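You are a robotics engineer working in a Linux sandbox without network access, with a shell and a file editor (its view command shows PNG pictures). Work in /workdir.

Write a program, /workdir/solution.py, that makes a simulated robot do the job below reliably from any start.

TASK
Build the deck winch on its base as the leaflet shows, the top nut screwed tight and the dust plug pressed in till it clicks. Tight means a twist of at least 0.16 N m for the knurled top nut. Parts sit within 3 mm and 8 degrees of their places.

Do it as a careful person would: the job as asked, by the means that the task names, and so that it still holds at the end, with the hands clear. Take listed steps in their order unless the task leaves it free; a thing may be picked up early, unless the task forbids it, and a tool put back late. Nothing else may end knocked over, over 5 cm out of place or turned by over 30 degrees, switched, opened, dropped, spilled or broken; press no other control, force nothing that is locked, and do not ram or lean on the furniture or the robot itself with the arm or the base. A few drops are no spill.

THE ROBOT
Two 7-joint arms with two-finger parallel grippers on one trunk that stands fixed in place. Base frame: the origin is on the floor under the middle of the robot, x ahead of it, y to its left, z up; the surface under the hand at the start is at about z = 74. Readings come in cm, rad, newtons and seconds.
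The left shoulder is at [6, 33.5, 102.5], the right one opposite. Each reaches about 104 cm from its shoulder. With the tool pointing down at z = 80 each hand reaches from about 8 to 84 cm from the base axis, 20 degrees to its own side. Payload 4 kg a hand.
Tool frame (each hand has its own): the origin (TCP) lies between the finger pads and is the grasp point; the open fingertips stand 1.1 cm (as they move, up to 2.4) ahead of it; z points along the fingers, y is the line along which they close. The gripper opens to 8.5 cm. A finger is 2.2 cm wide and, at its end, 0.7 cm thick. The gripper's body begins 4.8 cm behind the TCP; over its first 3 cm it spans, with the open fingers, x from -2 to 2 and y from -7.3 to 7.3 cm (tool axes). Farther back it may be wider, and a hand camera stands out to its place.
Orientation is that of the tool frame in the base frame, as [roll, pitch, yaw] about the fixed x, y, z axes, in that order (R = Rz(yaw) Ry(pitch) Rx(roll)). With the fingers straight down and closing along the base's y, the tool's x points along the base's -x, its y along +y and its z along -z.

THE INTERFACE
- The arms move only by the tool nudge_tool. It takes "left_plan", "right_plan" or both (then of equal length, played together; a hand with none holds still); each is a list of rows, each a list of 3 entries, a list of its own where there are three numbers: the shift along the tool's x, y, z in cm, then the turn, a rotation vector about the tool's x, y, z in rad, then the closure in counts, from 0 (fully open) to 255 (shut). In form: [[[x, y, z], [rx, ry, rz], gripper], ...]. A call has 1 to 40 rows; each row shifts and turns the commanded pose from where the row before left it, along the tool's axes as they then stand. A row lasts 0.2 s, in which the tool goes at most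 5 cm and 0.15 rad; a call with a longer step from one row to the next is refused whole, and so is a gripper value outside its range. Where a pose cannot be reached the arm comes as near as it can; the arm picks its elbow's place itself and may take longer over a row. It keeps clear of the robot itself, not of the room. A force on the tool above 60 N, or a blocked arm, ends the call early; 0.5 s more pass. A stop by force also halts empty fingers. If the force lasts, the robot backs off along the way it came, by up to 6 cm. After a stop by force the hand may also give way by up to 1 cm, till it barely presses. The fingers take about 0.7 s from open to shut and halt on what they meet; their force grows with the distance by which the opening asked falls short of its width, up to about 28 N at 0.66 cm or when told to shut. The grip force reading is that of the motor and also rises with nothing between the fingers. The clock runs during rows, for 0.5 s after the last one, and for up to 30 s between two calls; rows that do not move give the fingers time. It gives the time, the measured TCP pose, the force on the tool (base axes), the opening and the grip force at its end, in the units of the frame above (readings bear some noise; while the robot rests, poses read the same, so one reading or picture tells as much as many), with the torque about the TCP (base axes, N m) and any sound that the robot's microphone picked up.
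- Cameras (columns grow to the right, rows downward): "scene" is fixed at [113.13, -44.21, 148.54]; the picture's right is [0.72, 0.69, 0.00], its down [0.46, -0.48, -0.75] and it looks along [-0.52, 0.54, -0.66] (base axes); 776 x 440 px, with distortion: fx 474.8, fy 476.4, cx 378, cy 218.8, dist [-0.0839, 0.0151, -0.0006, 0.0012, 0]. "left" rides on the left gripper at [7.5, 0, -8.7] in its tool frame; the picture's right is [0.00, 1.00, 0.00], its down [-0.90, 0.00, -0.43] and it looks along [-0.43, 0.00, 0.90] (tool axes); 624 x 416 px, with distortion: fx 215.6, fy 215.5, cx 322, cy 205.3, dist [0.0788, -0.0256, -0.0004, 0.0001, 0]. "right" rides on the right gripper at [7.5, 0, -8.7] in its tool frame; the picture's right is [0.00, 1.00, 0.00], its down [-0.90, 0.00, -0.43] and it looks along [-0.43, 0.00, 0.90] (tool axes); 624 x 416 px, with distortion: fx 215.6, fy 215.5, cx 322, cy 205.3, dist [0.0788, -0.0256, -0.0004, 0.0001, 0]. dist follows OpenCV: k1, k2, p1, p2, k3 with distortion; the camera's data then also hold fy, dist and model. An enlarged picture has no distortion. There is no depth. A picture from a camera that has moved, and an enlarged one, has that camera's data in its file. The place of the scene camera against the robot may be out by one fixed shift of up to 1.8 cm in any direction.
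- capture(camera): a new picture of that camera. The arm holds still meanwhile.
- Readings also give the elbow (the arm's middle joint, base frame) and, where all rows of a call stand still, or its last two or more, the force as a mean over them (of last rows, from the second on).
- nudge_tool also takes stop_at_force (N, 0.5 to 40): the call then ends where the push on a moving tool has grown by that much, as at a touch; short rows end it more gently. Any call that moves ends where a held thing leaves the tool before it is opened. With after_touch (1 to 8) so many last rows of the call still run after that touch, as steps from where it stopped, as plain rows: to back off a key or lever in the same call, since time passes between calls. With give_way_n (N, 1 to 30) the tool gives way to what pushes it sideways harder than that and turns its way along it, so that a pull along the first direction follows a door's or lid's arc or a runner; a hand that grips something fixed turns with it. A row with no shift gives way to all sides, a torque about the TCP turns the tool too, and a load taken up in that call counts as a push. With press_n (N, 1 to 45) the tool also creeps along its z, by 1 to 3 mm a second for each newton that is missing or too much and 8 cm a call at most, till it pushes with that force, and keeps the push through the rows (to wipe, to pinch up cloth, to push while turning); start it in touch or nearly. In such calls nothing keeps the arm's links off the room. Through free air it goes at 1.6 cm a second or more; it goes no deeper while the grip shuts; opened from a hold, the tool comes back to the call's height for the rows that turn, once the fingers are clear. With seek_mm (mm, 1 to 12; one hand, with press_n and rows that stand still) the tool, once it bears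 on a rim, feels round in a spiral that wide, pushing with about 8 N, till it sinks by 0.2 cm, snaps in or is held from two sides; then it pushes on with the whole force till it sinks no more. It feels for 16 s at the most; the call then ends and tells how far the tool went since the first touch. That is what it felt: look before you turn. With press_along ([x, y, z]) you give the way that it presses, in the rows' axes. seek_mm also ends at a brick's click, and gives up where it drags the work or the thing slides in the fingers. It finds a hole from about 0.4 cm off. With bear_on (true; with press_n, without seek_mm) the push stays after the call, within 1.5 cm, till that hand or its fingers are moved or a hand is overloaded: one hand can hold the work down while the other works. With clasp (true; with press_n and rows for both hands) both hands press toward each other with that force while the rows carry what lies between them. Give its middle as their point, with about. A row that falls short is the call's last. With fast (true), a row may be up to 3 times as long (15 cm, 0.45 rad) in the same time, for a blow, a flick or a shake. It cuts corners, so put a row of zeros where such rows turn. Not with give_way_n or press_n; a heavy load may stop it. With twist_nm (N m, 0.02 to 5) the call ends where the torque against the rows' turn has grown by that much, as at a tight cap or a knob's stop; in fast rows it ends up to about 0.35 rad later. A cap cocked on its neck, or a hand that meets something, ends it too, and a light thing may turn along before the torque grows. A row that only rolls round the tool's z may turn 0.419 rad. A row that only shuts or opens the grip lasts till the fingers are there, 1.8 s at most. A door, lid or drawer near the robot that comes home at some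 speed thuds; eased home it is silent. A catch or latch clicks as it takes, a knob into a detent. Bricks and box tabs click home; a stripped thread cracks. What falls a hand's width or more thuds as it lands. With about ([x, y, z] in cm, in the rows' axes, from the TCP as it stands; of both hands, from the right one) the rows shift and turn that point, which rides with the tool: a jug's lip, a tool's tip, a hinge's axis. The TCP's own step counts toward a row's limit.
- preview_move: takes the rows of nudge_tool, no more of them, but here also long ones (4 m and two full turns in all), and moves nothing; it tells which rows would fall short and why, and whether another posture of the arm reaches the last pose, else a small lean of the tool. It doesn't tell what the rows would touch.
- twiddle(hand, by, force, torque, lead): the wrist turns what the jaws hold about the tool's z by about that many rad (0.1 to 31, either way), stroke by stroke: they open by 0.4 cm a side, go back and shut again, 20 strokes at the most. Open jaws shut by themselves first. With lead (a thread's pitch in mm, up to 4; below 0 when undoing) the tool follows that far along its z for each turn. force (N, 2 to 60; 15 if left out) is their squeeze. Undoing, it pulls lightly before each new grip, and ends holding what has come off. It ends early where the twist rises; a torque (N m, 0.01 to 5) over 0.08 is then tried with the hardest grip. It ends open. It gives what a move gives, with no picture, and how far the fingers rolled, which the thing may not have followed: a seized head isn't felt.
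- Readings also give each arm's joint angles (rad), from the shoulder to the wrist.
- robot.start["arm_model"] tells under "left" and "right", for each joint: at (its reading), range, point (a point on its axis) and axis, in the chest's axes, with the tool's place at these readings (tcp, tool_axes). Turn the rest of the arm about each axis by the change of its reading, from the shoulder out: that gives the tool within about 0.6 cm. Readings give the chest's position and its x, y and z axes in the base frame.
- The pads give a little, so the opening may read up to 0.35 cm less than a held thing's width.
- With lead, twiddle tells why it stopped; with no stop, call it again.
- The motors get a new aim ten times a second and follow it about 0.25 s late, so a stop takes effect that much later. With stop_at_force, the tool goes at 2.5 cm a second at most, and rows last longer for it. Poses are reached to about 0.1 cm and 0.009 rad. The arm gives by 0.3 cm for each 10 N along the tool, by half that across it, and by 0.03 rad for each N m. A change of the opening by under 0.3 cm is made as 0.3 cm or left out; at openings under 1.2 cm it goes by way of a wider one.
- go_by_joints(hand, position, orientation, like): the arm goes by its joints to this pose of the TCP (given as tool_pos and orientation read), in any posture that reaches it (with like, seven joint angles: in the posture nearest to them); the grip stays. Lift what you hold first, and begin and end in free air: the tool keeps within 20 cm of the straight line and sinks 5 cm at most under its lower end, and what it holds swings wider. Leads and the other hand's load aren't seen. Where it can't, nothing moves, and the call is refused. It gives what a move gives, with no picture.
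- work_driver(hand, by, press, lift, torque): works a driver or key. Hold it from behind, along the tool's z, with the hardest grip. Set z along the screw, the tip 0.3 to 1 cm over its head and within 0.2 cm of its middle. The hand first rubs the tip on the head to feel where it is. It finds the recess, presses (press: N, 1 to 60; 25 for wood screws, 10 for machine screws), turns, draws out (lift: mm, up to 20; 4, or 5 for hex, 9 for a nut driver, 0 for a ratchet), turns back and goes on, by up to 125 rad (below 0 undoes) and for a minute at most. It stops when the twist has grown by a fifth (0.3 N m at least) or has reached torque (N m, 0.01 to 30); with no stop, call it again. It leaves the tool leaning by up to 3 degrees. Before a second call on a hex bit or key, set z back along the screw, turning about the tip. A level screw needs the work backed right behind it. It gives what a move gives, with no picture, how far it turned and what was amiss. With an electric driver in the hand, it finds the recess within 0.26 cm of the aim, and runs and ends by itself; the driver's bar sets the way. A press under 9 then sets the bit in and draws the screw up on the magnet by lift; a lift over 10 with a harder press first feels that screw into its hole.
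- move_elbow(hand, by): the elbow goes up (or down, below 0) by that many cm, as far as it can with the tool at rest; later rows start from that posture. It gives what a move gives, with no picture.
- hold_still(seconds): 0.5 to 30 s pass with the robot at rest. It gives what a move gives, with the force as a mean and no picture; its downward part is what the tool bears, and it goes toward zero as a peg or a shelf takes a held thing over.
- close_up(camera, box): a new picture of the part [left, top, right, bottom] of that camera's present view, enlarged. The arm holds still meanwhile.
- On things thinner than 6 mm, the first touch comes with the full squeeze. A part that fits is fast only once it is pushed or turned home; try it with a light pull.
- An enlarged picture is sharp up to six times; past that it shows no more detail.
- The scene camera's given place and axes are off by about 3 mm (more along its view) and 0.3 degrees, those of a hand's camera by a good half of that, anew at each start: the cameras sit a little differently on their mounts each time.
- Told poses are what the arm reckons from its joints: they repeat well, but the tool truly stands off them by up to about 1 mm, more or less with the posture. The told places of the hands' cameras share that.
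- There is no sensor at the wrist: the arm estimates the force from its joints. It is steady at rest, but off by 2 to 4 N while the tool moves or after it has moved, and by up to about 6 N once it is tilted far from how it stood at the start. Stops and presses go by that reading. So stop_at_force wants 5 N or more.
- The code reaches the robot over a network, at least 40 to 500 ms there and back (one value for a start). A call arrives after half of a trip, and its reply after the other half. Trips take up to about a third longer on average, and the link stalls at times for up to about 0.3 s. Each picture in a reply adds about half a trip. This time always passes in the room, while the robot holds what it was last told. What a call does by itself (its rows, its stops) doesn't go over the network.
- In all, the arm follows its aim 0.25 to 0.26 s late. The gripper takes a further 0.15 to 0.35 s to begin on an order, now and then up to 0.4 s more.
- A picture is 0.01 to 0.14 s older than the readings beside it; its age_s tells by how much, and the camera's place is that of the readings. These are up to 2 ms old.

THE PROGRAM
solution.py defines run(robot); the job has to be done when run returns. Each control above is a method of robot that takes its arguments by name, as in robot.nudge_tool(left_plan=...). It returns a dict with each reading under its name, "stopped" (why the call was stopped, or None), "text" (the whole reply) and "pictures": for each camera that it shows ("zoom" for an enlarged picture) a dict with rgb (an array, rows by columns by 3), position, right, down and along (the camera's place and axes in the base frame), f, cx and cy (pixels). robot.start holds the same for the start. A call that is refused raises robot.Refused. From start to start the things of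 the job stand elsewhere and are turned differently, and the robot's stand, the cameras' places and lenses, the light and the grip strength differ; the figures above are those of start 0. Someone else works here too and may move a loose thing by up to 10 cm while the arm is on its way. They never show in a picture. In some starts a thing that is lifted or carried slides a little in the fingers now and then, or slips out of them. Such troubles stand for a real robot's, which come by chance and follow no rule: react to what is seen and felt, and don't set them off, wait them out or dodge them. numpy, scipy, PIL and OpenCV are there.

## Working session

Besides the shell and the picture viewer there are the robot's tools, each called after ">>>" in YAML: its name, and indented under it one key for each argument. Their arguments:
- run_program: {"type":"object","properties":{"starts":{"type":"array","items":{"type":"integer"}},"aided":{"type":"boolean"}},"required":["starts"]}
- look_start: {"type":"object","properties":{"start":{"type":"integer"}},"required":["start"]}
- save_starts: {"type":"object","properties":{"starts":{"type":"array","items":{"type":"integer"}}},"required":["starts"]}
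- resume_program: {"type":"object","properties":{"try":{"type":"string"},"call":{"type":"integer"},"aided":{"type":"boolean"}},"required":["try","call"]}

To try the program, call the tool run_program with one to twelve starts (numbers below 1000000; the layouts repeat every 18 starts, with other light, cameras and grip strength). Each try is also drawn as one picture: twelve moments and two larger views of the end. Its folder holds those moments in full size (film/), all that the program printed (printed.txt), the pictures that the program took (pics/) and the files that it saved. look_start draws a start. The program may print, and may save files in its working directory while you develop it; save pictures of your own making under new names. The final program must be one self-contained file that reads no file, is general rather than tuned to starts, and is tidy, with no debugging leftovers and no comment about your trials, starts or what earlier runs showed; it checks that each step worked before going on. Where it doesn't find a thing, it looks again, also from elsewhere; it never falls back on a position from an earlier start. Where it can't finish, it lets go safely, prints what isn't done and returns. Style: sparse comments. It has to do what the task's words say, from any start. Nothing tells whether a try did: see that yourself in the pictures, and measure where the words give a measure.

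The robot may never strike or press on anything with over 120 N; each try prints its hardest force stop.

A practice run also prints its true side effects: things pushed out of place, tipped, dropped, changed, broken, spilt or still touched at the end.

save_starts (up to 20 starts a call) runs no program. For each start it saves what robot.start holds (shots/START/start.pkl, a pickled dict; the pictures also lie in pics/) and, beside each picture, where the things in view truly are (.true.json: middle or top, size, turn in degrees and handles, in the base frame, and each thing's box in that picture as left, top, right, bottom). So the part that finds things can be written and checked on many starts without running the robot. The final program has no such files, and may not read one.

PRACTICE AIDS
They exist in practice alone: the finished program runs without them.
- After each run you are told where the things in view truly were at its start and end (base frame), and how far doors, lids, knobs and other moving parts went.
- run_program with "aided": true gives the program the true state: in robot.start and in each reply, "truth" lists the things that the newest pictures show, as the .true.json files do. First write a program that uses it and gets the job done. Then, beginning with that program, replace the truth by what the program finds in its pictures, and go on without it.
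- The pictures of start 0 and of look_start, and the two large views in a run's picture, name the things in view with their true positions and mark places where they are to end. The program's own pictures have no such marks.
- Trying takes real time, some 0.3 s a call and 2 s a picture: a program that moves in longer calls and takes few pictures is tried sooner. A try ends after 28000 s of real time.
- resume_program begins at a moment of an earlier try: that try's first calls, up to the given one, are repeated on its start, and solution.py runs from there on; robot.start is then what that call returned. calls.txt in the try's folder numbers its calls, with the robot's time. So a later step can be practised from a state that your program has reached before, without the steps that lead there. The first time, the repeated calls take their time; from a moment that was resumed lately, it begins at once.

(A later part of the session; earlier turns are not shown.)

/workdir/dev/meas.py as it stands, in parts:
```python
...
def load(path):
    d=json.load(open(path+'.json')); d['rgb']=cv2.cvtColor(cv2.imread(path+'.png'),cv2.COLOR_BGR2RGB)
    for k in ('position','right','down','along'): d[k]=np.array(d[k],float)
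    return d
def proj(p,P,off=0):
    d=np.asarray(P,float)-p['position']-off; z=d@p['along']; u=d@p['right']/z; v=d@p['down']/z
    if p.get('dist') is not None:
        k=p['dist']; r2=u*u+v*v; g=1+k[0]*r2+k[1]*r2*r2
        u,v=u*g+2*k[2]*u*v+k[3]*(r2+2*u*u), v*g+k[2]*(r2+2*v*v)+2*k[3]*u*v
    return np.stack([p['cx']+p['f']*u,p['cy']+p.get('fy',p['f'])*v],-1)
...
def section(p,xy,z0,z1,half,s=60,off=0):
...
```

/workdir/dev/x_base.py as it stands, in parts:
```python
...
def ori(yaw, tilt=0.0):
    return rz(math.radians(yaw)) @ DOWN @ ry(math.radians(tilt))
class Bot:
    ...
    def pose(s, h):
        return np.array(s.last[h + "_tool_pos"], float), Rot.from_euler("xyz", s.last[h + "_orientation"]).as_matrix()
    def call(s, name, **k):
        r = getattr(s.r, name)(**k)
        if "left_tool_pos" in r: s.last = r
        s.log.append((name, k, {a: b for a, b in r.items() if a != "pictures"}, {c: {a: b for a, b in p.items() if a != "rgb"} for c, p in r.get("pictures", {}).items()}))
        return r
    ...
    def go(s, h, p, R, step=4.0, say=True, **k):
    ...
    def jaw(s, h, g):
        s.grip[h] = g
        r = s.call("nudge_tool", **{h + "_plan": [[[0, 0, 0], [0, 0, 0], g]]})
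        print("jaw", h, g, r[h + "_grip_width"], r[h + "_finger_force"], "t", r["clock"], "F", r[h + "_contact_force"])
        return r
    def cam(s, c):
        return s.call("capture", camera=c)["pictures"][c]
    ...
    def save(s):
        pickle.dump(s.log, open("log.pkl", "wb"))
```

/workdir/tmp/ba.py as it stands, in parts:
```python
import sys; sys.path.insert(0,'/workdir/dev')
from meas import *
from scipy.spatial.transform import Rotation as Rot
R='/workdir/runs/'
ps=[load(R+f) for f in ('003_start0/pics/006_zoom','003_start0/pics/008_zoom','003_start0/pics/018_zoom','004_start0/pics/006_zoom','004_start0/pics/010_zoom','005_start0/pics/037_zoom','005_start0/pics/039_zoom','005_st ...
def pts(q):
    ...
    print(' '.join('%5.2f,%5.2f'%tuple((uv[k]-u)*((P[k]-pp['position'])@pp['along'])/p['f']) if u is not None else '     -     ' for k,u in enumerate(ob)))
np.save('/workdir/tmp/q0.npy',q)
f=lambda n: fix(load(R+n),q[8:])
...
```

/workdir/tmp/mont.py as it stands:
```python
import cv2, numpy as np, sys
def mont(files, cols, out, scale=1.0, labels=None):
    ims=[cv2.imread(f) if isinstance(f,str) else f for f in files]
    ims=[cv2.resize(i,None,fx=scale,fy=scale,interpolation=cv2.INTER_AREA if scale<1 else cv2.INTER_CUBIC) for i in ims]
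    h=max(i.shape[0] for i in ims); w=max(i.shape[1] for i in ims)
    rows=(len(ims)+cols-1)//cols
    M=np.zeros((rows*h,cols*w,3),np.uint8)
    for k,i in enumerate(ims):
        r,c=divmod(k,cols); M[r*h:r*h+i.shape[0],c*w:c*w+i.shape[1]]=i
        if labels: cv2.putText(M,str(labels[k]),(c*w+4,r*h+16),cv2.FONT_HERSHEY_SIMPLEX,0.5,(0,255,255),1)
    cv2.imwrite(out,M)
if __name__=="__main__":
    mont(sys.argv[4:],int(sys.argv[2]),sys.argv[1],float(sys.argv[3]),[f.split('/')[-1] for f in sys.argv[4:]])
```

View /workdir/tmp/a.png

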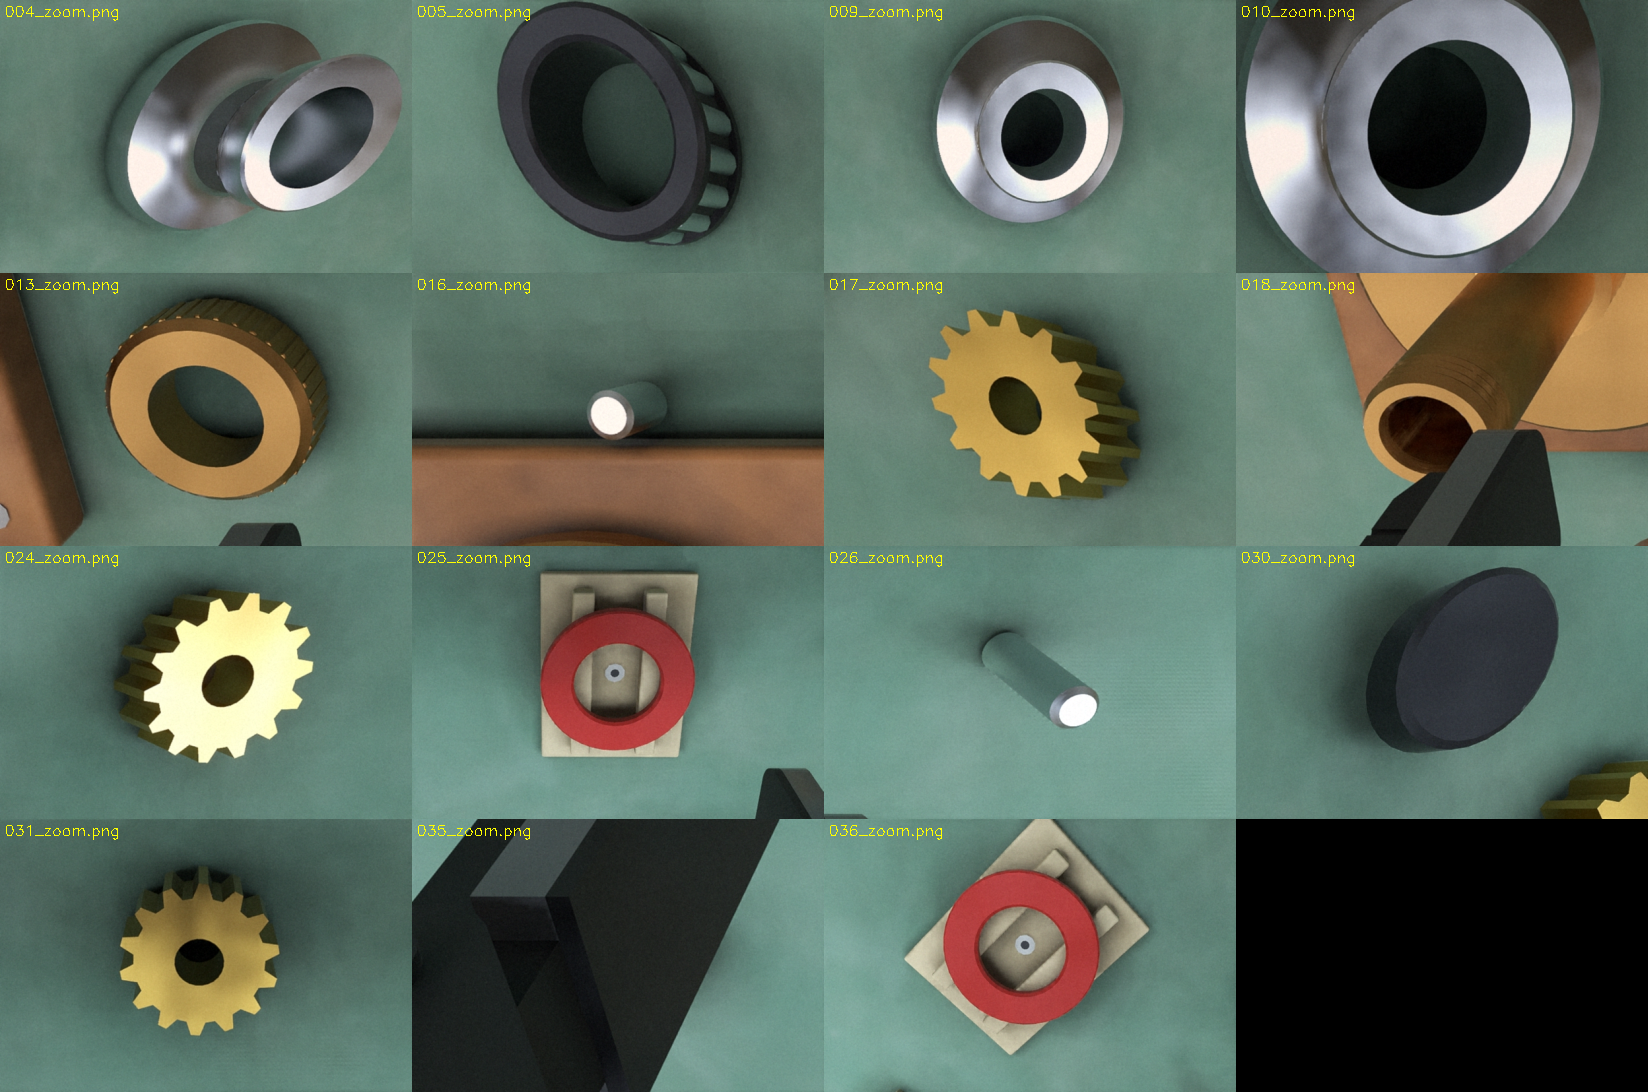

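```bash
cd /workdir; cat > tmp/rad.py <<'EOF'
import sys,pickle; sys.path.insert(0,'/workdir/dev')
from meas import *
from scipy.spatial.transform import Rotation as Rot
from scipy.optimize import minimize
from scipy.signal import find_peaks
R='/workdir/runs/'
q=np.load('/workdir/tmp/q0.npy')
def fix(p,q):
    C=np.stack([p['right'],p['down'],p['along']],1); C2=C@Rot.from_rotvec(q[3:6]).as_matrix()
    return dict(p,position=p['position']+C@q[:3],right=C2[:,0],down=C2[:,1],along=C2[:,2])
def prof(p,c,rs):
    a=np.linspace(0,2*np.pi,180,endpoint=False)
    P=np.array(c)+rs[:,None,None]*np.stack([np.cos(a),np.sin(a),0*a],-1)
    uv=proj(p,P).astype(np.float32)
    v=cv2.remap(cv2.GaussianBlur(p['rgb'].astype(np.float32),(0,0),1),uv[...,0],uv[...,1],cv2.INTER_LINEAR,borderMode=cv2.BORDER_REPLICATE)
    return np.sqrt(np.linalg.norm(np.gradient(v,axis=0),axis=-1)).mean(1)
def meas(name,f,c,rmax,cal=True,lo=0.15):
    p=load(R+f); p=fix(p,q[8:]) if cal else p
    rs=np.arange(lo,rmax,0.004); best=None
    for dx in np.arange(-.4,.41,.04):
        for dy in np.arange(-.4,.41,.04):
            s=prof(p,[c[0]+dx,c[1]+dy,c[2]],rs[::4]).max()
            if best is None or s>best[0]: best=(s,c[0]+dx,c[1]+dy)
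    xy=minimize(lambda v:-prof(p,[v[0],v[1],c[2]],rs).max(),best[1:],method='Nelder-Mead',options=dict(initial_simplex=np.array(best[1:])+[[0,0],[.03,0],[0,.03]],xatol=.002)).x
    g=prof(p,[*xy,c[2]],rs); pk,_=find_peaks(g,prominence=0.08)
    print(name,xy,[(round(rs[k],3),round(float(g[k]),1)) for k in pk].__repr__().replace('np.float64',''))
    return p,xy
if __name__=='__main__':
    S='006_start0/pics/'
    o={}
    o['drum']=meas('drum',S+'004_zoom',[59.7,45.2,80.9],3.5)
    meas('drum',S+'010_zoom',[59.7,45.2,80.9],3.5)
    o['bear']=meas('bearing',S+'005_zoom',[56.8,20.1,75.8],2.2)
    o['nut']=meas('nut',S+'013_zoom',[71.4,23,75.4],2.6)
    meas('pin',S+'016_zoom',[60.4,13,76.5],.6)
    meas('gear',S+'017_zoom',[56.1,4.2,75.2],1.6)
    for z in (84.8,85,85.2):
        meas('post',S+'018_zoom',[68,12,z],1.5); meas('post','003_start0/pics/007_zoom',[68,12,z],1.5); meas('post','004_start0/pics/007_zoom',[68,12,z],1.5)
    meas('hole','003_start0/pics/008_zoom',[68,15.1,76.8],.7);meas('hole','003_start0/pics/008_zoom',[68,8.9,76.8],.7); meas('hole','005_start0/pics/039_zoom',[68,15.1,76.8],.7)
    meas('disc','003_start0/pics/006_zoom',[68,12,76.8],6,lo=4.8)
    meas('washer',S+'025_zoom',[66,-18,75.2],2.6,False)
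    meas('pin',S+'026_zoom',[65.9,-9.6,76.5],.6,False)
    o['plug']=meas('plug',S+'030_zoom',[53.4,-.5,75.8],1.6,False)
    o['shaft']=meas('shaft','005_start0/pics/041_zoom',[76.1,14.3,80.4],1.4)
    meas('spacer','002_start0/pics/007_zoom',[82.9,-14,75.2],2,False)
    ims=[section(o['drum'][0],o['drum'][1],73,83,6,50),section(o['shaft'][0],o['shaft'][1],73,83,2,50)]
    p,xy=meas('drum','002_start0/pics/008_zoom',[59.7,45.2,80.9],3.5,False); ims.append(section(p,xy,73,83,6,50))
    mont(ims,3,'/workdir/tmp/a.png')
EOF
python3 tmp/rad.py; python3 - <<'EOF'
import pickle
for n,k,r,p in pickle.load(open('/workdir/runs/006_start0/log.pkl','rb'))[-5:-3]: print(r['text'])
EOF
```

```text
drum [59.638 45.369] [((0.97), 0.6), ((1.886), 3.3), ((2.842), 2.1), ((3.01), 0.8)]
drum [59.667 45.162] [((0.826), 0.7), ((1.878), 5.0), ((2.434), 0.6), ((2.822), 3.3), ((2.906), 1.8), ((3.222), 0.7), ((3.394), 0.8)]
bearing [56.759 20.026] [((0.37), 0.8), ((1.246), 1.5), ((1.378), 1.1), ((1.674), 1.1), ((1.802), 2.7), ((1.878), 1.0)]
nut [71.453 22.978] [((0.266), 0.8), ((1.226), 4.0), ((2.006), 3.5), ((2.314), 1.0)]
pin [60.403 12.986] [((0.302), 5.4), ((0.382), 1.7), ((0.418), 1.7)]
gear [56.072  4.157] [((0.198), 0.7), ((0.434), 5.2), ((1.158), 2.0), ((1.406), 1.7)]
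post [68.082 11.954] [((0.198), 0.7), ((0.406), 0.7), ((0.634), 1.0), ((0.826), 3.4), ((1.086), 2.5), ((1.278), 0.8), ((1.358), 0.8)]
post [68.103 12.002] [((0.65), 0.9), ((0.83), 4.3), ((1.09), 3.6)]
post [68.015 12.049] [((0.43), 0.8), ((0.654), 1.0), ((0.702), 1.1), ((0.762), 1.1), ((0.83), 4.5), ((1.09), 3.8), ((1.146), 1.9), ((1.366), 0.8)]
post [67.946 12.065] [((0.194), 0.7), ((0.402), 0.7), ((0.622), 1.0), ((0.814), 3.4), ((1.07), 2.5), ((1.258), 0.8)]
post [67.984 12.013] [((0.638), 0.9), ((0.822), 4.3), ((1.078), 3.6)]
post [67.99  11.998] [((0.43), 0.8), ((0.646), 1.0), ((0.69), 1.1), ((0.754), 1.2), ((0.818), 4.5), ((1.074), 3.8), ((1.126), 1.9), ((1.346), 0.8)]
post [67.815 12.18 ] [((0.21), 0.7), ((0.402), 0.7), ((0.61), 0.9), ((0.806), 3.4), ((1.058), 2.5), ((1.246), 0.8), ((1.322), 0.8)]
post [67.866 12.024] [((0.63), 0.9), ((0.81), 4.3), ((1.062), 3.6)]
post [67.963 11.948] [((0.422), 0.8), ((0.638), 1.0), ((0.678), 1.1), ((0.742), 1.2), ((0.806), 4.5), ((1.058), 3.8), ((1.11), 1.9), ((1.326), 0.8)]
hole [68.009 15.103] [((0.43), 3.2)]
hole [68.019  8.889] [((0.43), 3.4)]
hole [68.006 15.079] [((0.202), 0.7), ((0.434), 2.7)]
disc [67.975 11.993] [((5.292), 2.0), ((5.464), 0.8)]
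washer [ 65.926 -18.146] [((0.262), 0.9), ((0.486), 1.1), ((0.666), 1.2), ((1.13), 1.2), ((1.258), 2.1), ((1.346), 1.3), ((2.222), 2.3), ((2.47), 0.9)]
pin [65.833 -9.574] [((0.306), 5.1), ((0.482), 1.1)]
plug [53.212 -0.64 ] [((1.086), 0.8), ((1.25), 3.0)]
shaft [76.2   14.113] [((0.206), 0.9), ((0.322), 1.0), ((0.618), 4.0), ((1.062), 2.9), ((1.178), 1.3)]
spacer [ 82.492 -14.386] [((0.61), 0.5), ((1.026), 1.1), ((1.502), 1.6)]
drum [59.133 44.569] [((1.85), 0.6), ((2.894), 1.4)]
clock: 20.2
left_tool_pos: [55.12, 39.95, 103.94]
left_orientation: [-3.142, 0.0, 3.141]
left_contact_force: [-2.3, 1.6, -2.1]
left_torque: [-0.33, -0.31, 0.06]
left_grip_width: 8.53
left_finger_force: 0.1
left_joint angles: [-0.487, 0.527, -0.6, 1.267, 0.291, 1.433, 3.054]
left_elbow: [24.1, 43.29, 139.01]
right_tool_pos: [66.64, -14.25, 82.49]
right_orientation: [3.138, 0.0, -2.325]
right_contact_force: [-1.5, 1.0, 0.7]
right_torque: [-0.02, -0.2, 0.01]
right_grip_width: 8.53
right_finger_force: 0.0
right_joint angles: [-0.089, 1.513, -1.813, 0.988, 1.655, 1.805, 3.061]
right_elbow: [47.7, -38.02, 105.5]
right hand out of reach, approached as far as the arm can: row 8 (row 8: joint 7 at its end (1 is at the shoulder); short by 0.7 cm and 0.122 rad)
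right joints allow a turn about the tool's z of: [6.109, 0.0]
chest position: [0.01, -0.0, 102.48]
chest axes: [[1.0, 0.0, 0.0], [0.0, 1.0, 0.0], [0.0, 0.0, 1.0]]
clock: 21.0
left_tool_pos: [55.12, 39.95, 103.94]
left_orientation: [-3.142, 0.0, 3.141]
left_contact_force: [-2.4, 1.7, -2.2]
left_torque: [-0.33, -0.33, 0.06]
left_grip_width: 8.53
left_finger_force: 0.0
left_joint angles: [-0.487, 0.527, -0.6, 1.267, 0.291, 1.433, 3.054]
left_elbow: [24.1, 43.29, 139.01]
right_tool_pos: [66.65, -14.26, 82.51]
right_orientation: [3.14, -0.002, -2.327]
right_contact_force: [-1.6, 1.1, 0.6]
right_torque: [-0.02, -0.21, 0.02]
right_grip_width: 8.53
right_finger_force: 0.0
right_joint angles: [-0.087, 1.511, -1.812, 0.986, 1.653, 1.805, 3.061]
right_elbow: [47.7, -38.0, 105.61]
right hand out of reach, approached as far as the arm can: row 1 (row 1: joint 7 at its end (1 is at the shoulder); short by 0.2 cm and 0.122 rad)
right joints allow a turn about the tool's z of: [6.109, 0.0]
chest position: [0.01, -0.0, 102.48]
chest axes: [[1.0, 0.0, 0.0], [0.0, 1.0, 0.0], [0.0, 0.0, 1.0]]
```

View /workdir/tmp/a.png

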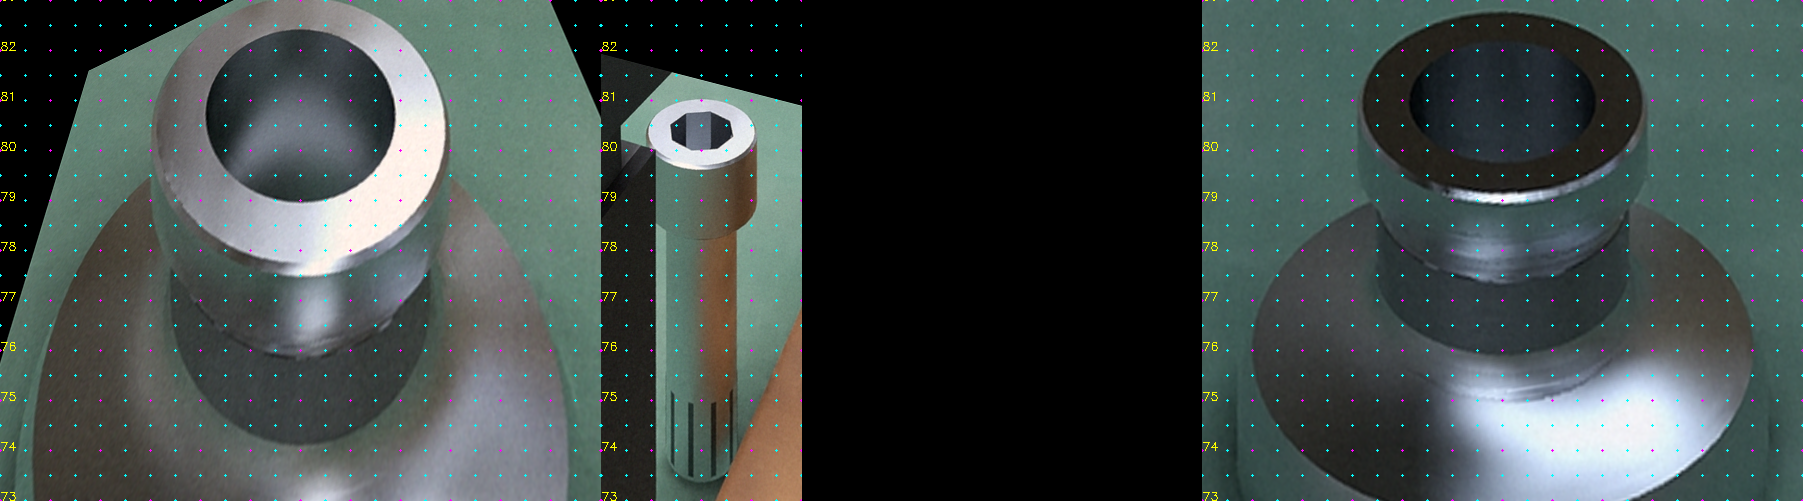

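```bash
cd /workdir
cat > tmp/ik.py <<'EOF'
import pickle, numpy as np
from scipy.spatial.transform import Rotation as Rot
np.set_printoptions(precision=3, suppress=True, linewidth=160)
st=pickle.load(open('/workdir/shots/0/start.pkl','rb'))
def fk(h,q):
    m=st['arm_model'][h]; R=np.eye(3); t=np.array(st['chest position'],float); pts=[]; ax=[]
    for i in range(7):
        a=np.array(m['axis'][i]); a/=np.linalg.norm(a); p=np.array(m['point'][i])
        pts.append(R@p+t); ax.append(R@a)
        Q=Rot.from_rotvec(a*(q[i]-m['at'][i])).as_matrix()
        t=t+R@(p-Q@p); R=R@Q
    return R@np.array(m['tcp'])+t, R@np.array(m['tool_axes']).T, np.array(pts), np.array(ax)
def step(h,q,p,R,W):
    for _ in range(4):
        P,Q,pts,ax=fk(h,q)
        J=np.r_[np.cross(ax,P-pts).T/100,ax.T]; e=np.r_[(p-P)/100,Rot.from_matrix(R@Q.T).as_rotvec()]
        q=q+W*(J.T@np.linalg.solve((J*W)@J.T+1e-6*np.eye(6),e))
    return q
for run in ('003','005','006'):
    log=pickle.load(open(f'/workdir/runs/{run}_start0/log.pkl','rb'))
    prev=st
    for n,k,r,p in log:
        if n!='nudge_tool': continue
        for h in ('left','right'):
            rows=k.get(h+'_plan')
            if not rows or len(rows)<3: continue
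            q=np.array(prev[h+'_joint angles']); P,Q,_,_=fk(h,q)
            for d,rv,g in rows:
                for _ in range(2):
                    P=P+Q@np.array(d)/2*(1 if _==0 else 0)*2; Q=Q@Rot.from_rotvec(np.array(rv)*(1 if _==0 else 0)).as_matrix()
                    q=step(h,q,P,Q,np.ones(7))
            qq=np.array(r[h+'_joint angles']); F=fk(h,qq)
            print(run,h,len(rows),qq,'dq',q-qq,'fk',F[0]-r[h+'_tool_pos'])
        prev=r
EOF
python3 tmp/ik.py
```

```text
003 left 6 [ 0.185  0.768 -0.387  0.909  0.265  1.506  2.655] dq [ 0.004 -0.005  0.01   0.008 -0.007 -0.007  0.003] fk [ 0.059 -0.027  0.009]
003 left 3 [ 0.182  0.913 -0.372  0.878  0.297  1.395  2.672] dq [ 0.001 -0.003  0.004  0.007 -0.005 -0.006  0.001] fk [-0.013  0.026  0.021]
003 left 7 [ 0.237  0.895 -0.218  0.883  0.173  1.379  1.948] dq [ 0.003 -0.001  0.007 -0.001 -0.005  0.001  0.003] fk [0.016 0.045 0.022]
003 left 13 [ 0.37   0.881  0.127  0.89  -0.101  1.377  0.517] dq [-0.007 -0.001 -0.016  0.002  0.014 -0.003 -0.007] fk [ 0.01  -0.063  0.088]
005 left 6 [ 0.065  0.702 -0.382  0.902  0.243  1.574  2.779] dq [ 0.007 -0.006  0.013  0.009 -0.009 -0.007  0.003] fk [0.081 0.038 0.067]
005 left 18 [ 0.154  0.773  0.126  1.011 -0.091  1.358  0.831] dq [-0.005  0.004 -0.009 -0.01   0.008  0.008 -0.007] fk [ 0.006 -0.01   0.029]
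005 left 4 [ 0.157  0.768  0.126  1.023 -0.089  1.353  0.829] dq [ 0.001 -0.     0.    -0.001 -0.    -0.    -0.001] fk [-0.045 -0.001  0.001]
005 left 4 [ 0.155  0.77   0.126  1.019 -0.089  1.354  0.829] dq [ 0.001 -0.     0.     0.    -0.     0.001  0.001] fk [0.001 0.032 0.004]
005 left 3 [ 0.23   0.991  0.127  0.567 -0.096  1.58   0.714] dq [ 0.001 -0.004  0.006  0.005 -0.006 -0.003  0.002] fk [ 0.022 -0.026  0.01 ]
005 left 3 [ 0.154  0.761  0.115  1.037 -0.077  1.337  0.822] dq [ 0.003  0.004  0.007 -0.01  -0.003  0.006  0.001] fk [-0.043  0.009 -0.072]
005 left 19 [ 0.335  0.878  0.632  0.901 -0.471  1.48  -1.429] dq [-0.001 -0.     0.003  0.001 -0.004  0.001  0.01 ] fk [0.015 0.016 0.025]
005 left 3 [ 0.389  0.981  0.621  1.072 -0.539  1.237 -1.384] dq [-0.009 -0.004 -0.023 -0.002  0.022 -0.004 -0.016] fk [-0.005 -0.013 -0.053]
005 left 5 [-0.007  1.03   0.305  1.056 -0.887  1.344 -1.052] dq [ 0.002  0.003  0.008 -0.003 -0.007  0.005  0.001] fk [-0.063  0.033 -0.061]
006 left 7 [-0.094  0.717 -0.356  0.871  0.229  1.588  2.967] dq [ 0.007 -0.007  0.017  0.007 -0.011 -0.008  0.005] fk [ 0.008 -0.029  0.036]
006 left 5 [-0.094  0.902 -0.316  1.1    0.267  1.18   2.932] dq [-0.005  0.002 -0.01  -0.005  0.006  0.005 -0.002] fk [-0.031 -0.01  -0.054]
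006 left 4 [-0.372  0.867 -0.524  1.025  0.4    1.339  3.063] dq [ 0.077 -0.029  0.191  0.005 -0.145 -0.026  0.079] fk [ 0.011 -0.052  0.047]
006 left 4 [-0.169  1.025 -0.483  0.953  0.433  1.251  2.899] dq [-0.004 -0.005 -0.003  0.007 -0.002 -0.004  0.005] fk [-0.037 -0.073 -0.069]
006 left 4 [ 0.003  0.899 -0.503  1.019  0.405  1.309  2.697] dq [ 0.003  0.004  0.004 -0.004 -0.005  0.002  0.003] fk [0.023 0.031 0.055]
006 right 5 [-0.033  0.721 -0.71   0.972  0.442  1.583  2.608] dq [-0.003 -0.001 -0.007  0.004  0.006 -0.003 -0.007] fk [0.02  0.001 0.019]
006 left 7 [-0.489  0.525 -0.6    1.267  0.29   1.433  3.054] dq [ 0.004 -0.001  0.007  0.003 -0.003 -0.002  0.004] fk [0.012 0.017 0.078]
006 right 6 [-0.056  1.016 -0.618  1.117  0.564  1.168  2.597] dq [ 0.001  0.001 -0.001 -0.001  0.003 -0.001 -0.003] fk [ 0.013 -0.059 -0.019]
006 right 3 [ 0.103  1.019 -0.6    1.141  0.564  1.136  2.433] dq [-0.004  0.001 -0.005  0.    -0.002  0.002  0.004] fk [ 0.069 -0.1    0.025]
006 right 13 [-0.089  1.513 -1.813  0.988  1.655  1.805  3.061] dq [ 0.062 -0.346  0.915 -0.16  -0.834 -0.393  1.053] fk [ 0.039 -0.03  -0.019]
006 right 13 [-0.087  1.511 -1.812  0.986  1.653  1.805  3.061] dq [-0.008 -0.01   0.018 -0.089  0.001 -0.016  1.666] fk [0.019 0.079 0.049]
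```

```bash
cd /workdir; cat > tmp/hand.py <<'EOF'
import sys,pickle,math; sys.path.insert(0,'/workdir/dev')
from meas import *
from scipy.spatial.transform import Rotation as Rot
R0='/workdir/runs/003_start0/'
q=np.load('/workdir/tmp/q0.npy')
ims=[]
# tool-frame rectified views from the scene camera
for f,yaw,e1 in (('013_zoom',45,0),('016_zoom',135,1)):
    p=load(R0+'pics/'+f); Rt=Rot.from_euler('z',yaw,degrees=True).as_matrix()@np.diag([-1,1,-1.]); T=np.array([66,13,92.])
    s=28; A,Z=np.meshgrid(np.arange(-12*s,12*s+1)/s,np.arange(-22*s,4*s+1)/s)
    P=T+A[...,None]*Rt[:,e1]+Z[...,None]*Rt[:,2]
    uv=proj(p,P,np.array([.4,.4,0])).astype(np.float32)
    im=cv2.cvtColor(cv2.remap(p['rgb'],uv[...,0],uv[...,1],cv2.INTER_CUBIC),cv2.COLOR_RGB2BGR); im=(255*(im/255.)**.6).astype(np.uint8)
    for z in range(-22,5):
        for a in range(-12,13): cv2.circle(im,((a+12)*s,(z+22)*s),1,(255,0,255) if a%5==0 or z%5==0 else (255,255,0),-1)
    ims.append(im)
mont(ims,2,'/workdir/tmp/a.png')
EOF
python3 tmp/hand.py
```

```text
(no output)
```

View /workdir/tmp/a.png

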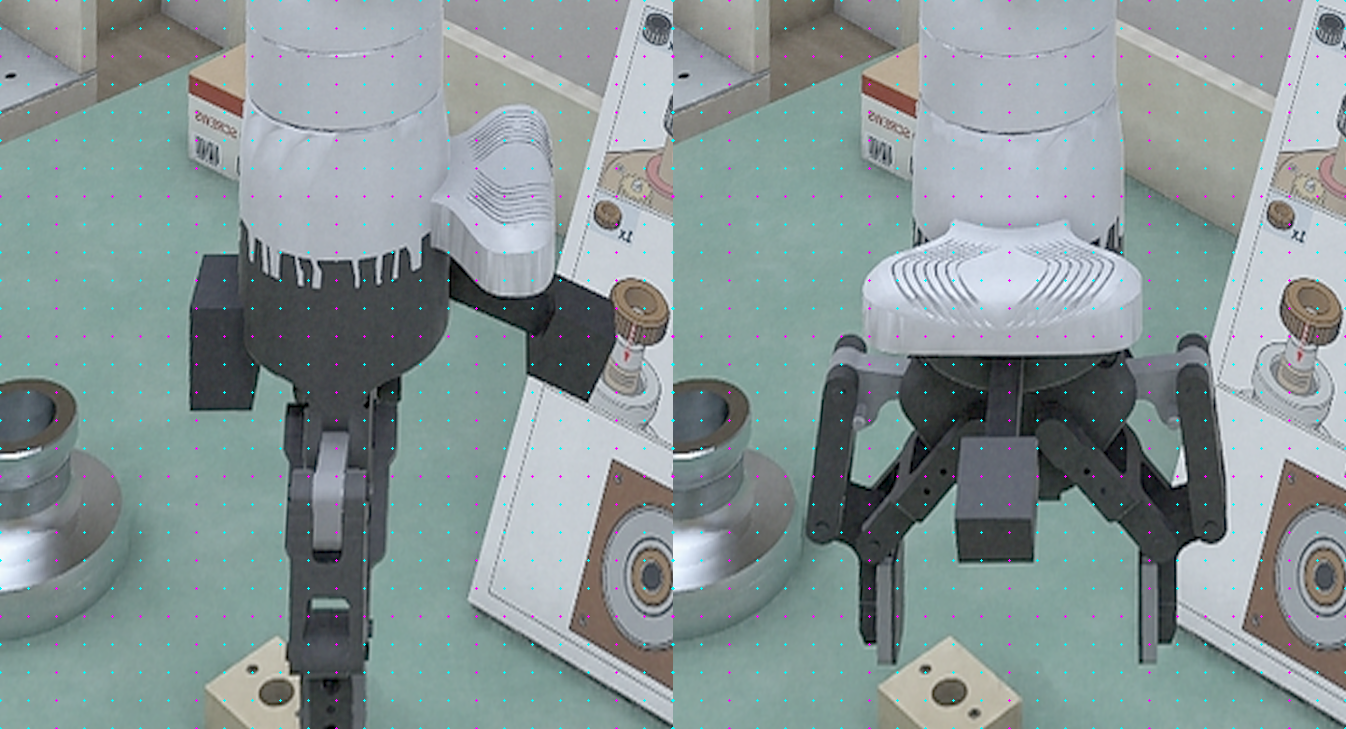

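```bash
cd /workdir
cat > tmp/pad.py <<'EOF'
import sys,pickle,math; sys.path.insert(0,'/workdir/dev'); sys.path.insert(0,'/workdir/tmp')
from rad import *
ims=[]
log=pickle.load(open(R+'005_start0/log.pkl','rb'))
for f,i in (('037_zoom',-17),('041_zoom',-13),('051_zoom',-3),('047_zoom',-7)):
    p=fix(load(R+'005_start0/pics/'+f),q[8:])
    r=[x[2] for x in log[:len(log)+i] if 'left_tool_pos' in x[2]][-1]
    T=np.array(r['left_tool_pos']); Q=Rot.from_euler('xyz',r['left_orientation']).as_matrix()
    print(Q.T@(load(R+'005_start0/pics/'+f)['position']-T), Q.T@(p['position']-T), Q.T@p['along'])
    im=cv2.cvtColor(p['rgb'],cv2.COLOR_RGB2BGR); im=(255*(im/255.)**.5).astype(np.uint8)
    for s in(-1,1):
        C=np.array([[x,s*y,z] for x in(-1.1,1.1) for y in(4.265,4.965) for z in(1.1,-2.65)])
        for a in range(8):
            for b in range(a):
                if bin(a^b).count('1')==1:
                    for t in np.linspace(0,1,15):
                        u=proj(p,T+Q@(C[a]*t+C[b]*(1-t))); cv2.circle(im,(int(round(u[0])),int(round(u[1]))),1,(0,0,255),-1)
    ims.append(im)
mont(ims,2,'/workdir/tmp/a.png',1.25)
EOF
python3 tmp/pad.py
```

```text
[ 7.525 -0.062 -8.65 ] [ 7.524 -0.201 -8.881] [-0.431  0.002  0.902]
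[ 7.535 -0.062 -8.68 ] [ 7.533 -0.201 -8.911] [-0.431  0.002  0.902]
[ 7.559 -0.022 -8.758] [ 7.557 -0.161 -8.989] [-0.431  0.003  0.902]
[ 7.558 -0.002 -8.795] [ 7.556 -0.141 -9.025] [-0.431  0.003  0.902]
```

View /workdir/tmp/a.png

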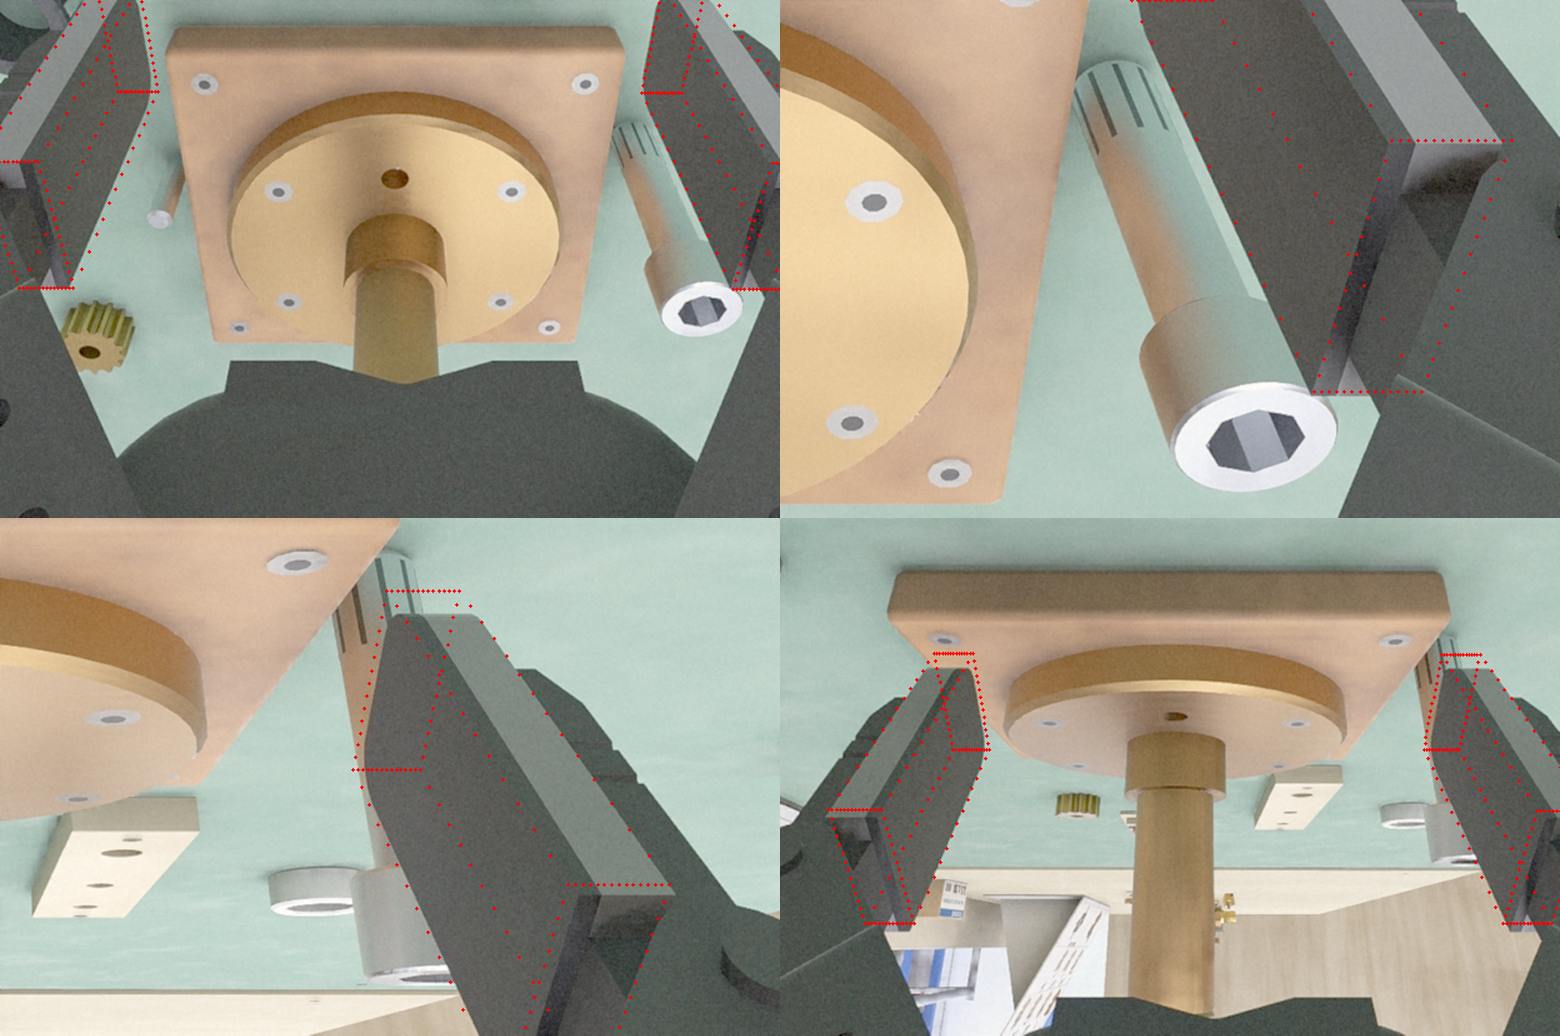

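```bash
cd /workdir
python3 - <<'EOF'
import pickle, numpy as np
from scipy.spatial.transform import Rotation as Rot
np.set_printoptions(precision=4, suppress=True, linewidth=160)
for s in range(0,18,2):
    d=pickle.load(open(f'/workdir/shots/{s}/start.pkl','rb'))
    for h in('left','right'):
        p=d['pictures'][h]; Q=Rot.from_euler('xyz',d[h+'_orientation']).as_matrix()
        print(s,h,Q.T@(p['position']-d[h+'_tool_pos']),Q.T@p['along'],Q.T@p['right'],p['f'],p['fy'],p['cx'],p['cy'],p['dist'],p['rgb'].shape, np.array(d['arm_model'][h]['point'][1]))
EOF
cat > dev/collect.py <<'EOF'
def run(robot):
    b = Bot(robot)
    for h, s in (("left", 1), ("right", -1)):
        p, _ = b.pose(h)
        b.go(h, [p[0], p[1], max(p[2], 106)], ori(0), say=False)
        b.go(h, [45.5, 37 * s, 106], ori(25 * s), say=False)
    for h, s in (("left", 1), ("right", -1)):
        first = True
        for x, y, yaw, tilt in ((45.5, 37, 25, 0), (45.5, 12, 0, 0), (55, 12, 90, 10), (63, 12, 180, 25), (63, 37, 180, 25), (55, 37, 100, 10), (45.5, 37, 25, 0)):
            b.go(h, [x, y * s, 106], ori(yaw * s, tilt), say=False)
            if tilt == 10 or (yaw == 25 and not first): continue
            b.call("hold_still", seconds=0.5)
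            b.cam(h)
            b.call("close_up", camera=h, box=[187, 50, 457, 230])
            if yaw == 180 and y == 12:
                b.call("close_up", camera=h, box=[192, 190, 452, 340])
                b.jaw(h, 165); b.call("hold_still", seconds=0.5)
                b.call("close_up", camera=h, box=[232, 205, 412, 325])
                b.jaw(h, 0)
            first = False
    b.save()
EOF
cat dev/x_base.py dev/collect.py > solution.py
```

```text
0 left [ 7.5     0.0379 -8.7   ] [-0.4298 -0.0003  0.9029] [0.0006 1.     0.0006] 215.6 215.5 322.0 205.3 [ 0.0788 -0.0256 -0.0004  0.0001  0.    ] (416, 624, 3) [ 6.05 33.54  0.  ]
0 right [ 7.5425 -0.0003 -8.7651] [-0.4292 -0.0004  0.9033] [0.0012 1.     0.001 ] 215.6 215.5 322.0 205.3 [ 0.0788 -0.0256 -0.0004  0.0001  0.    ] (416, 624, 3) [  5.88 -33.52   0.  ]
2 left [ 7.55   0.032 -8.73 ] [-0.4293  0.0002  0.9032] [-0.0001  1.     -0.0003] 215.6 215.5 322.0 205.3 [ 0.0788 -0.0256 -0.0004  0.0001  0.    ] (416, 624, 3) [ 5.92 33.53  0.  ]
2 right [ 7.5325 -0.0003 -8.7651] [-0.4292 -0.002   0.9032] [-0.0017  1.      0.0014] 215.6 215.5 322.0 205.3 [ 0.0788 -0.0256 -0.0004  0.0001  0.    ] (416, 624, 3) [  5.83 -33.51   0.  ]
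4 left [ 7.4799 -0.0455 -8.7   ] [-0.4307  0.0009  0.9025] [ 0.0002  1.     -0.0008] 215.6 215.5 322.0 205.3 [ 0.0788 -0.0256 -0.0004  0.0001  0.    ] (416, 624, 3) [ 6.09 33.53  0.  ]
4 right [ 7.45    0.0121 -8.74  ] [-0.4307 -0.0007  0.9025] [-0.      1.      0.0008] 215.6 215.5 322.0 205.3 [ 0.0788 -0.0256 -0.0004  0.0001  0.    ] (416, 624, 3) [  5.81 -33.5    0.  ]
6 left [ 7.46    0.0005 -8.73  ] [-0.4305  0.0001  0.9026] [-0.0006  1.     -0.0004] 215.6 215.5 322.0 205.3 [ 0.0788 -0.0256 -0.0004  0.0001  0.    ] (416, 624, 3) [ 5.87 33.52  0.  ]
6 right [ 7.5028  0.0391 -8.7451] [-0.4306  0.0012  0.9025] [-0.      1.     -0.0013] 215.6 215.5 322.0 205.3 [ 0.0788 -0.0256 -0.0004  0.0001  0.    ] (416, 624, 3) [  5.76 -33.48   0.  ]
8 left [ 7.54   -0.0582 -8.71  ] [-0.4304  0.0021  0.9027] [-0.0002  1.     -0.0026] 215.6 215.5 322.0 205.3 [ 0.0788 -0.0256 -0.0004  0.0001  0.    ] (416, 624, 3) [ 5.95 33.54  0.  ]
8 right [ 7.48  -0.008 -8.74 ] [-0.4303  0.0013  0.9026] [ 0.0005  1.     -0.0012] 215.6 215.5 322.0 205.3 [ 0.0788 -0.0256 -0.0004  0.0001  0.    ] (416, 624, 3) [  5.79 -33.49   0.  ]
10 left [ 7.5474  0.0168 -8.7049] [-0.432  -0.0001  0.9019] [-0.0014  1.     -0.0006] 215.6 215.5 322.0 205.3 [ 0.0788 -0.0256 -0.0004  0.0001  0.    ] (416, 624, 3) [ 6.08 33.53  0.  ]
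10 right [ 7.5525  0.0021 -8.7451] [-0.4312  0.      0.9023] [-0.0006  1.     -0.0003] 215.6 215.5 322.0 205.3 [ 0.0788 -0.0256 -0.0004  0.0001  0.    ] (416, 624, 3) [  5.61 -33.37   0.  ]
12 left [ 7.51   -0.0217 -8.69  ] [-0.4293  0.0002  0.9032] [-0.0012  1.     -0.0007] 215.6 215.5 322.0 205.3 [ 0.0788 -0.0256 -0.0004  0.0001  0.    ] (416, 624, 3) [ 6.03 33.54  0.  ]
12 right [ 7.4912 -0.0079 -8.7575] [-0.4297  0.0013  0.903 ] [-0.0003  1.     -0.0016] 215.6 215.5 322.0 205.3 [ 0.0788 -0.0256 -0.0004  0.0001  0.    ] (416, 624, 3) [  5.74 -33.47   0.  ]
14 left [ 7.46    0.0296 -8.71  ] [-0.4309 -0.0021  0.9024] [0.0002 1.     0.0024] 215.6 215.5 322.0 205.3 [ 0.0788 -0.0256 -0.0004  0.0001  0.    ] (416, 624, 3) [ 5.69 33.44  0.  ]
14 right [ 7.5062  0.0283 -8.7577] [-0.4315 -0.002   0.9022] [-0.0008  1.      0.0018] 215.6 215.5 322.0 205.3 [ 0.0788 -0.0256 -0.0004  0.0001  0.    ] (416, 624, 3) [  5.82 -33.51   0.  ]
16 left [ 7.52    0.0191 -8.71  ] [-0.4298  0.0006  0.9029] [-0.0004  1.     -0.0007] 215.6 215.5 322.0 205.3 [ 0.0788 -0.0256 -0.0004  0.0001  0.    ] (416, 624, 3) [ 5.77 33.49  0.  ]
16 right [ 7.53    0.0421 -8.76  ] [-0.4298  0.0003  0.9029] [-0.0009  1.     -0.0008] 215.6 215.5 322.0 205.3 [ 0.0788 -0.0256 -0.0004  0.0001  0.    ] (416, 624, 3) [  5.82 -33.51   0.  ]
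```

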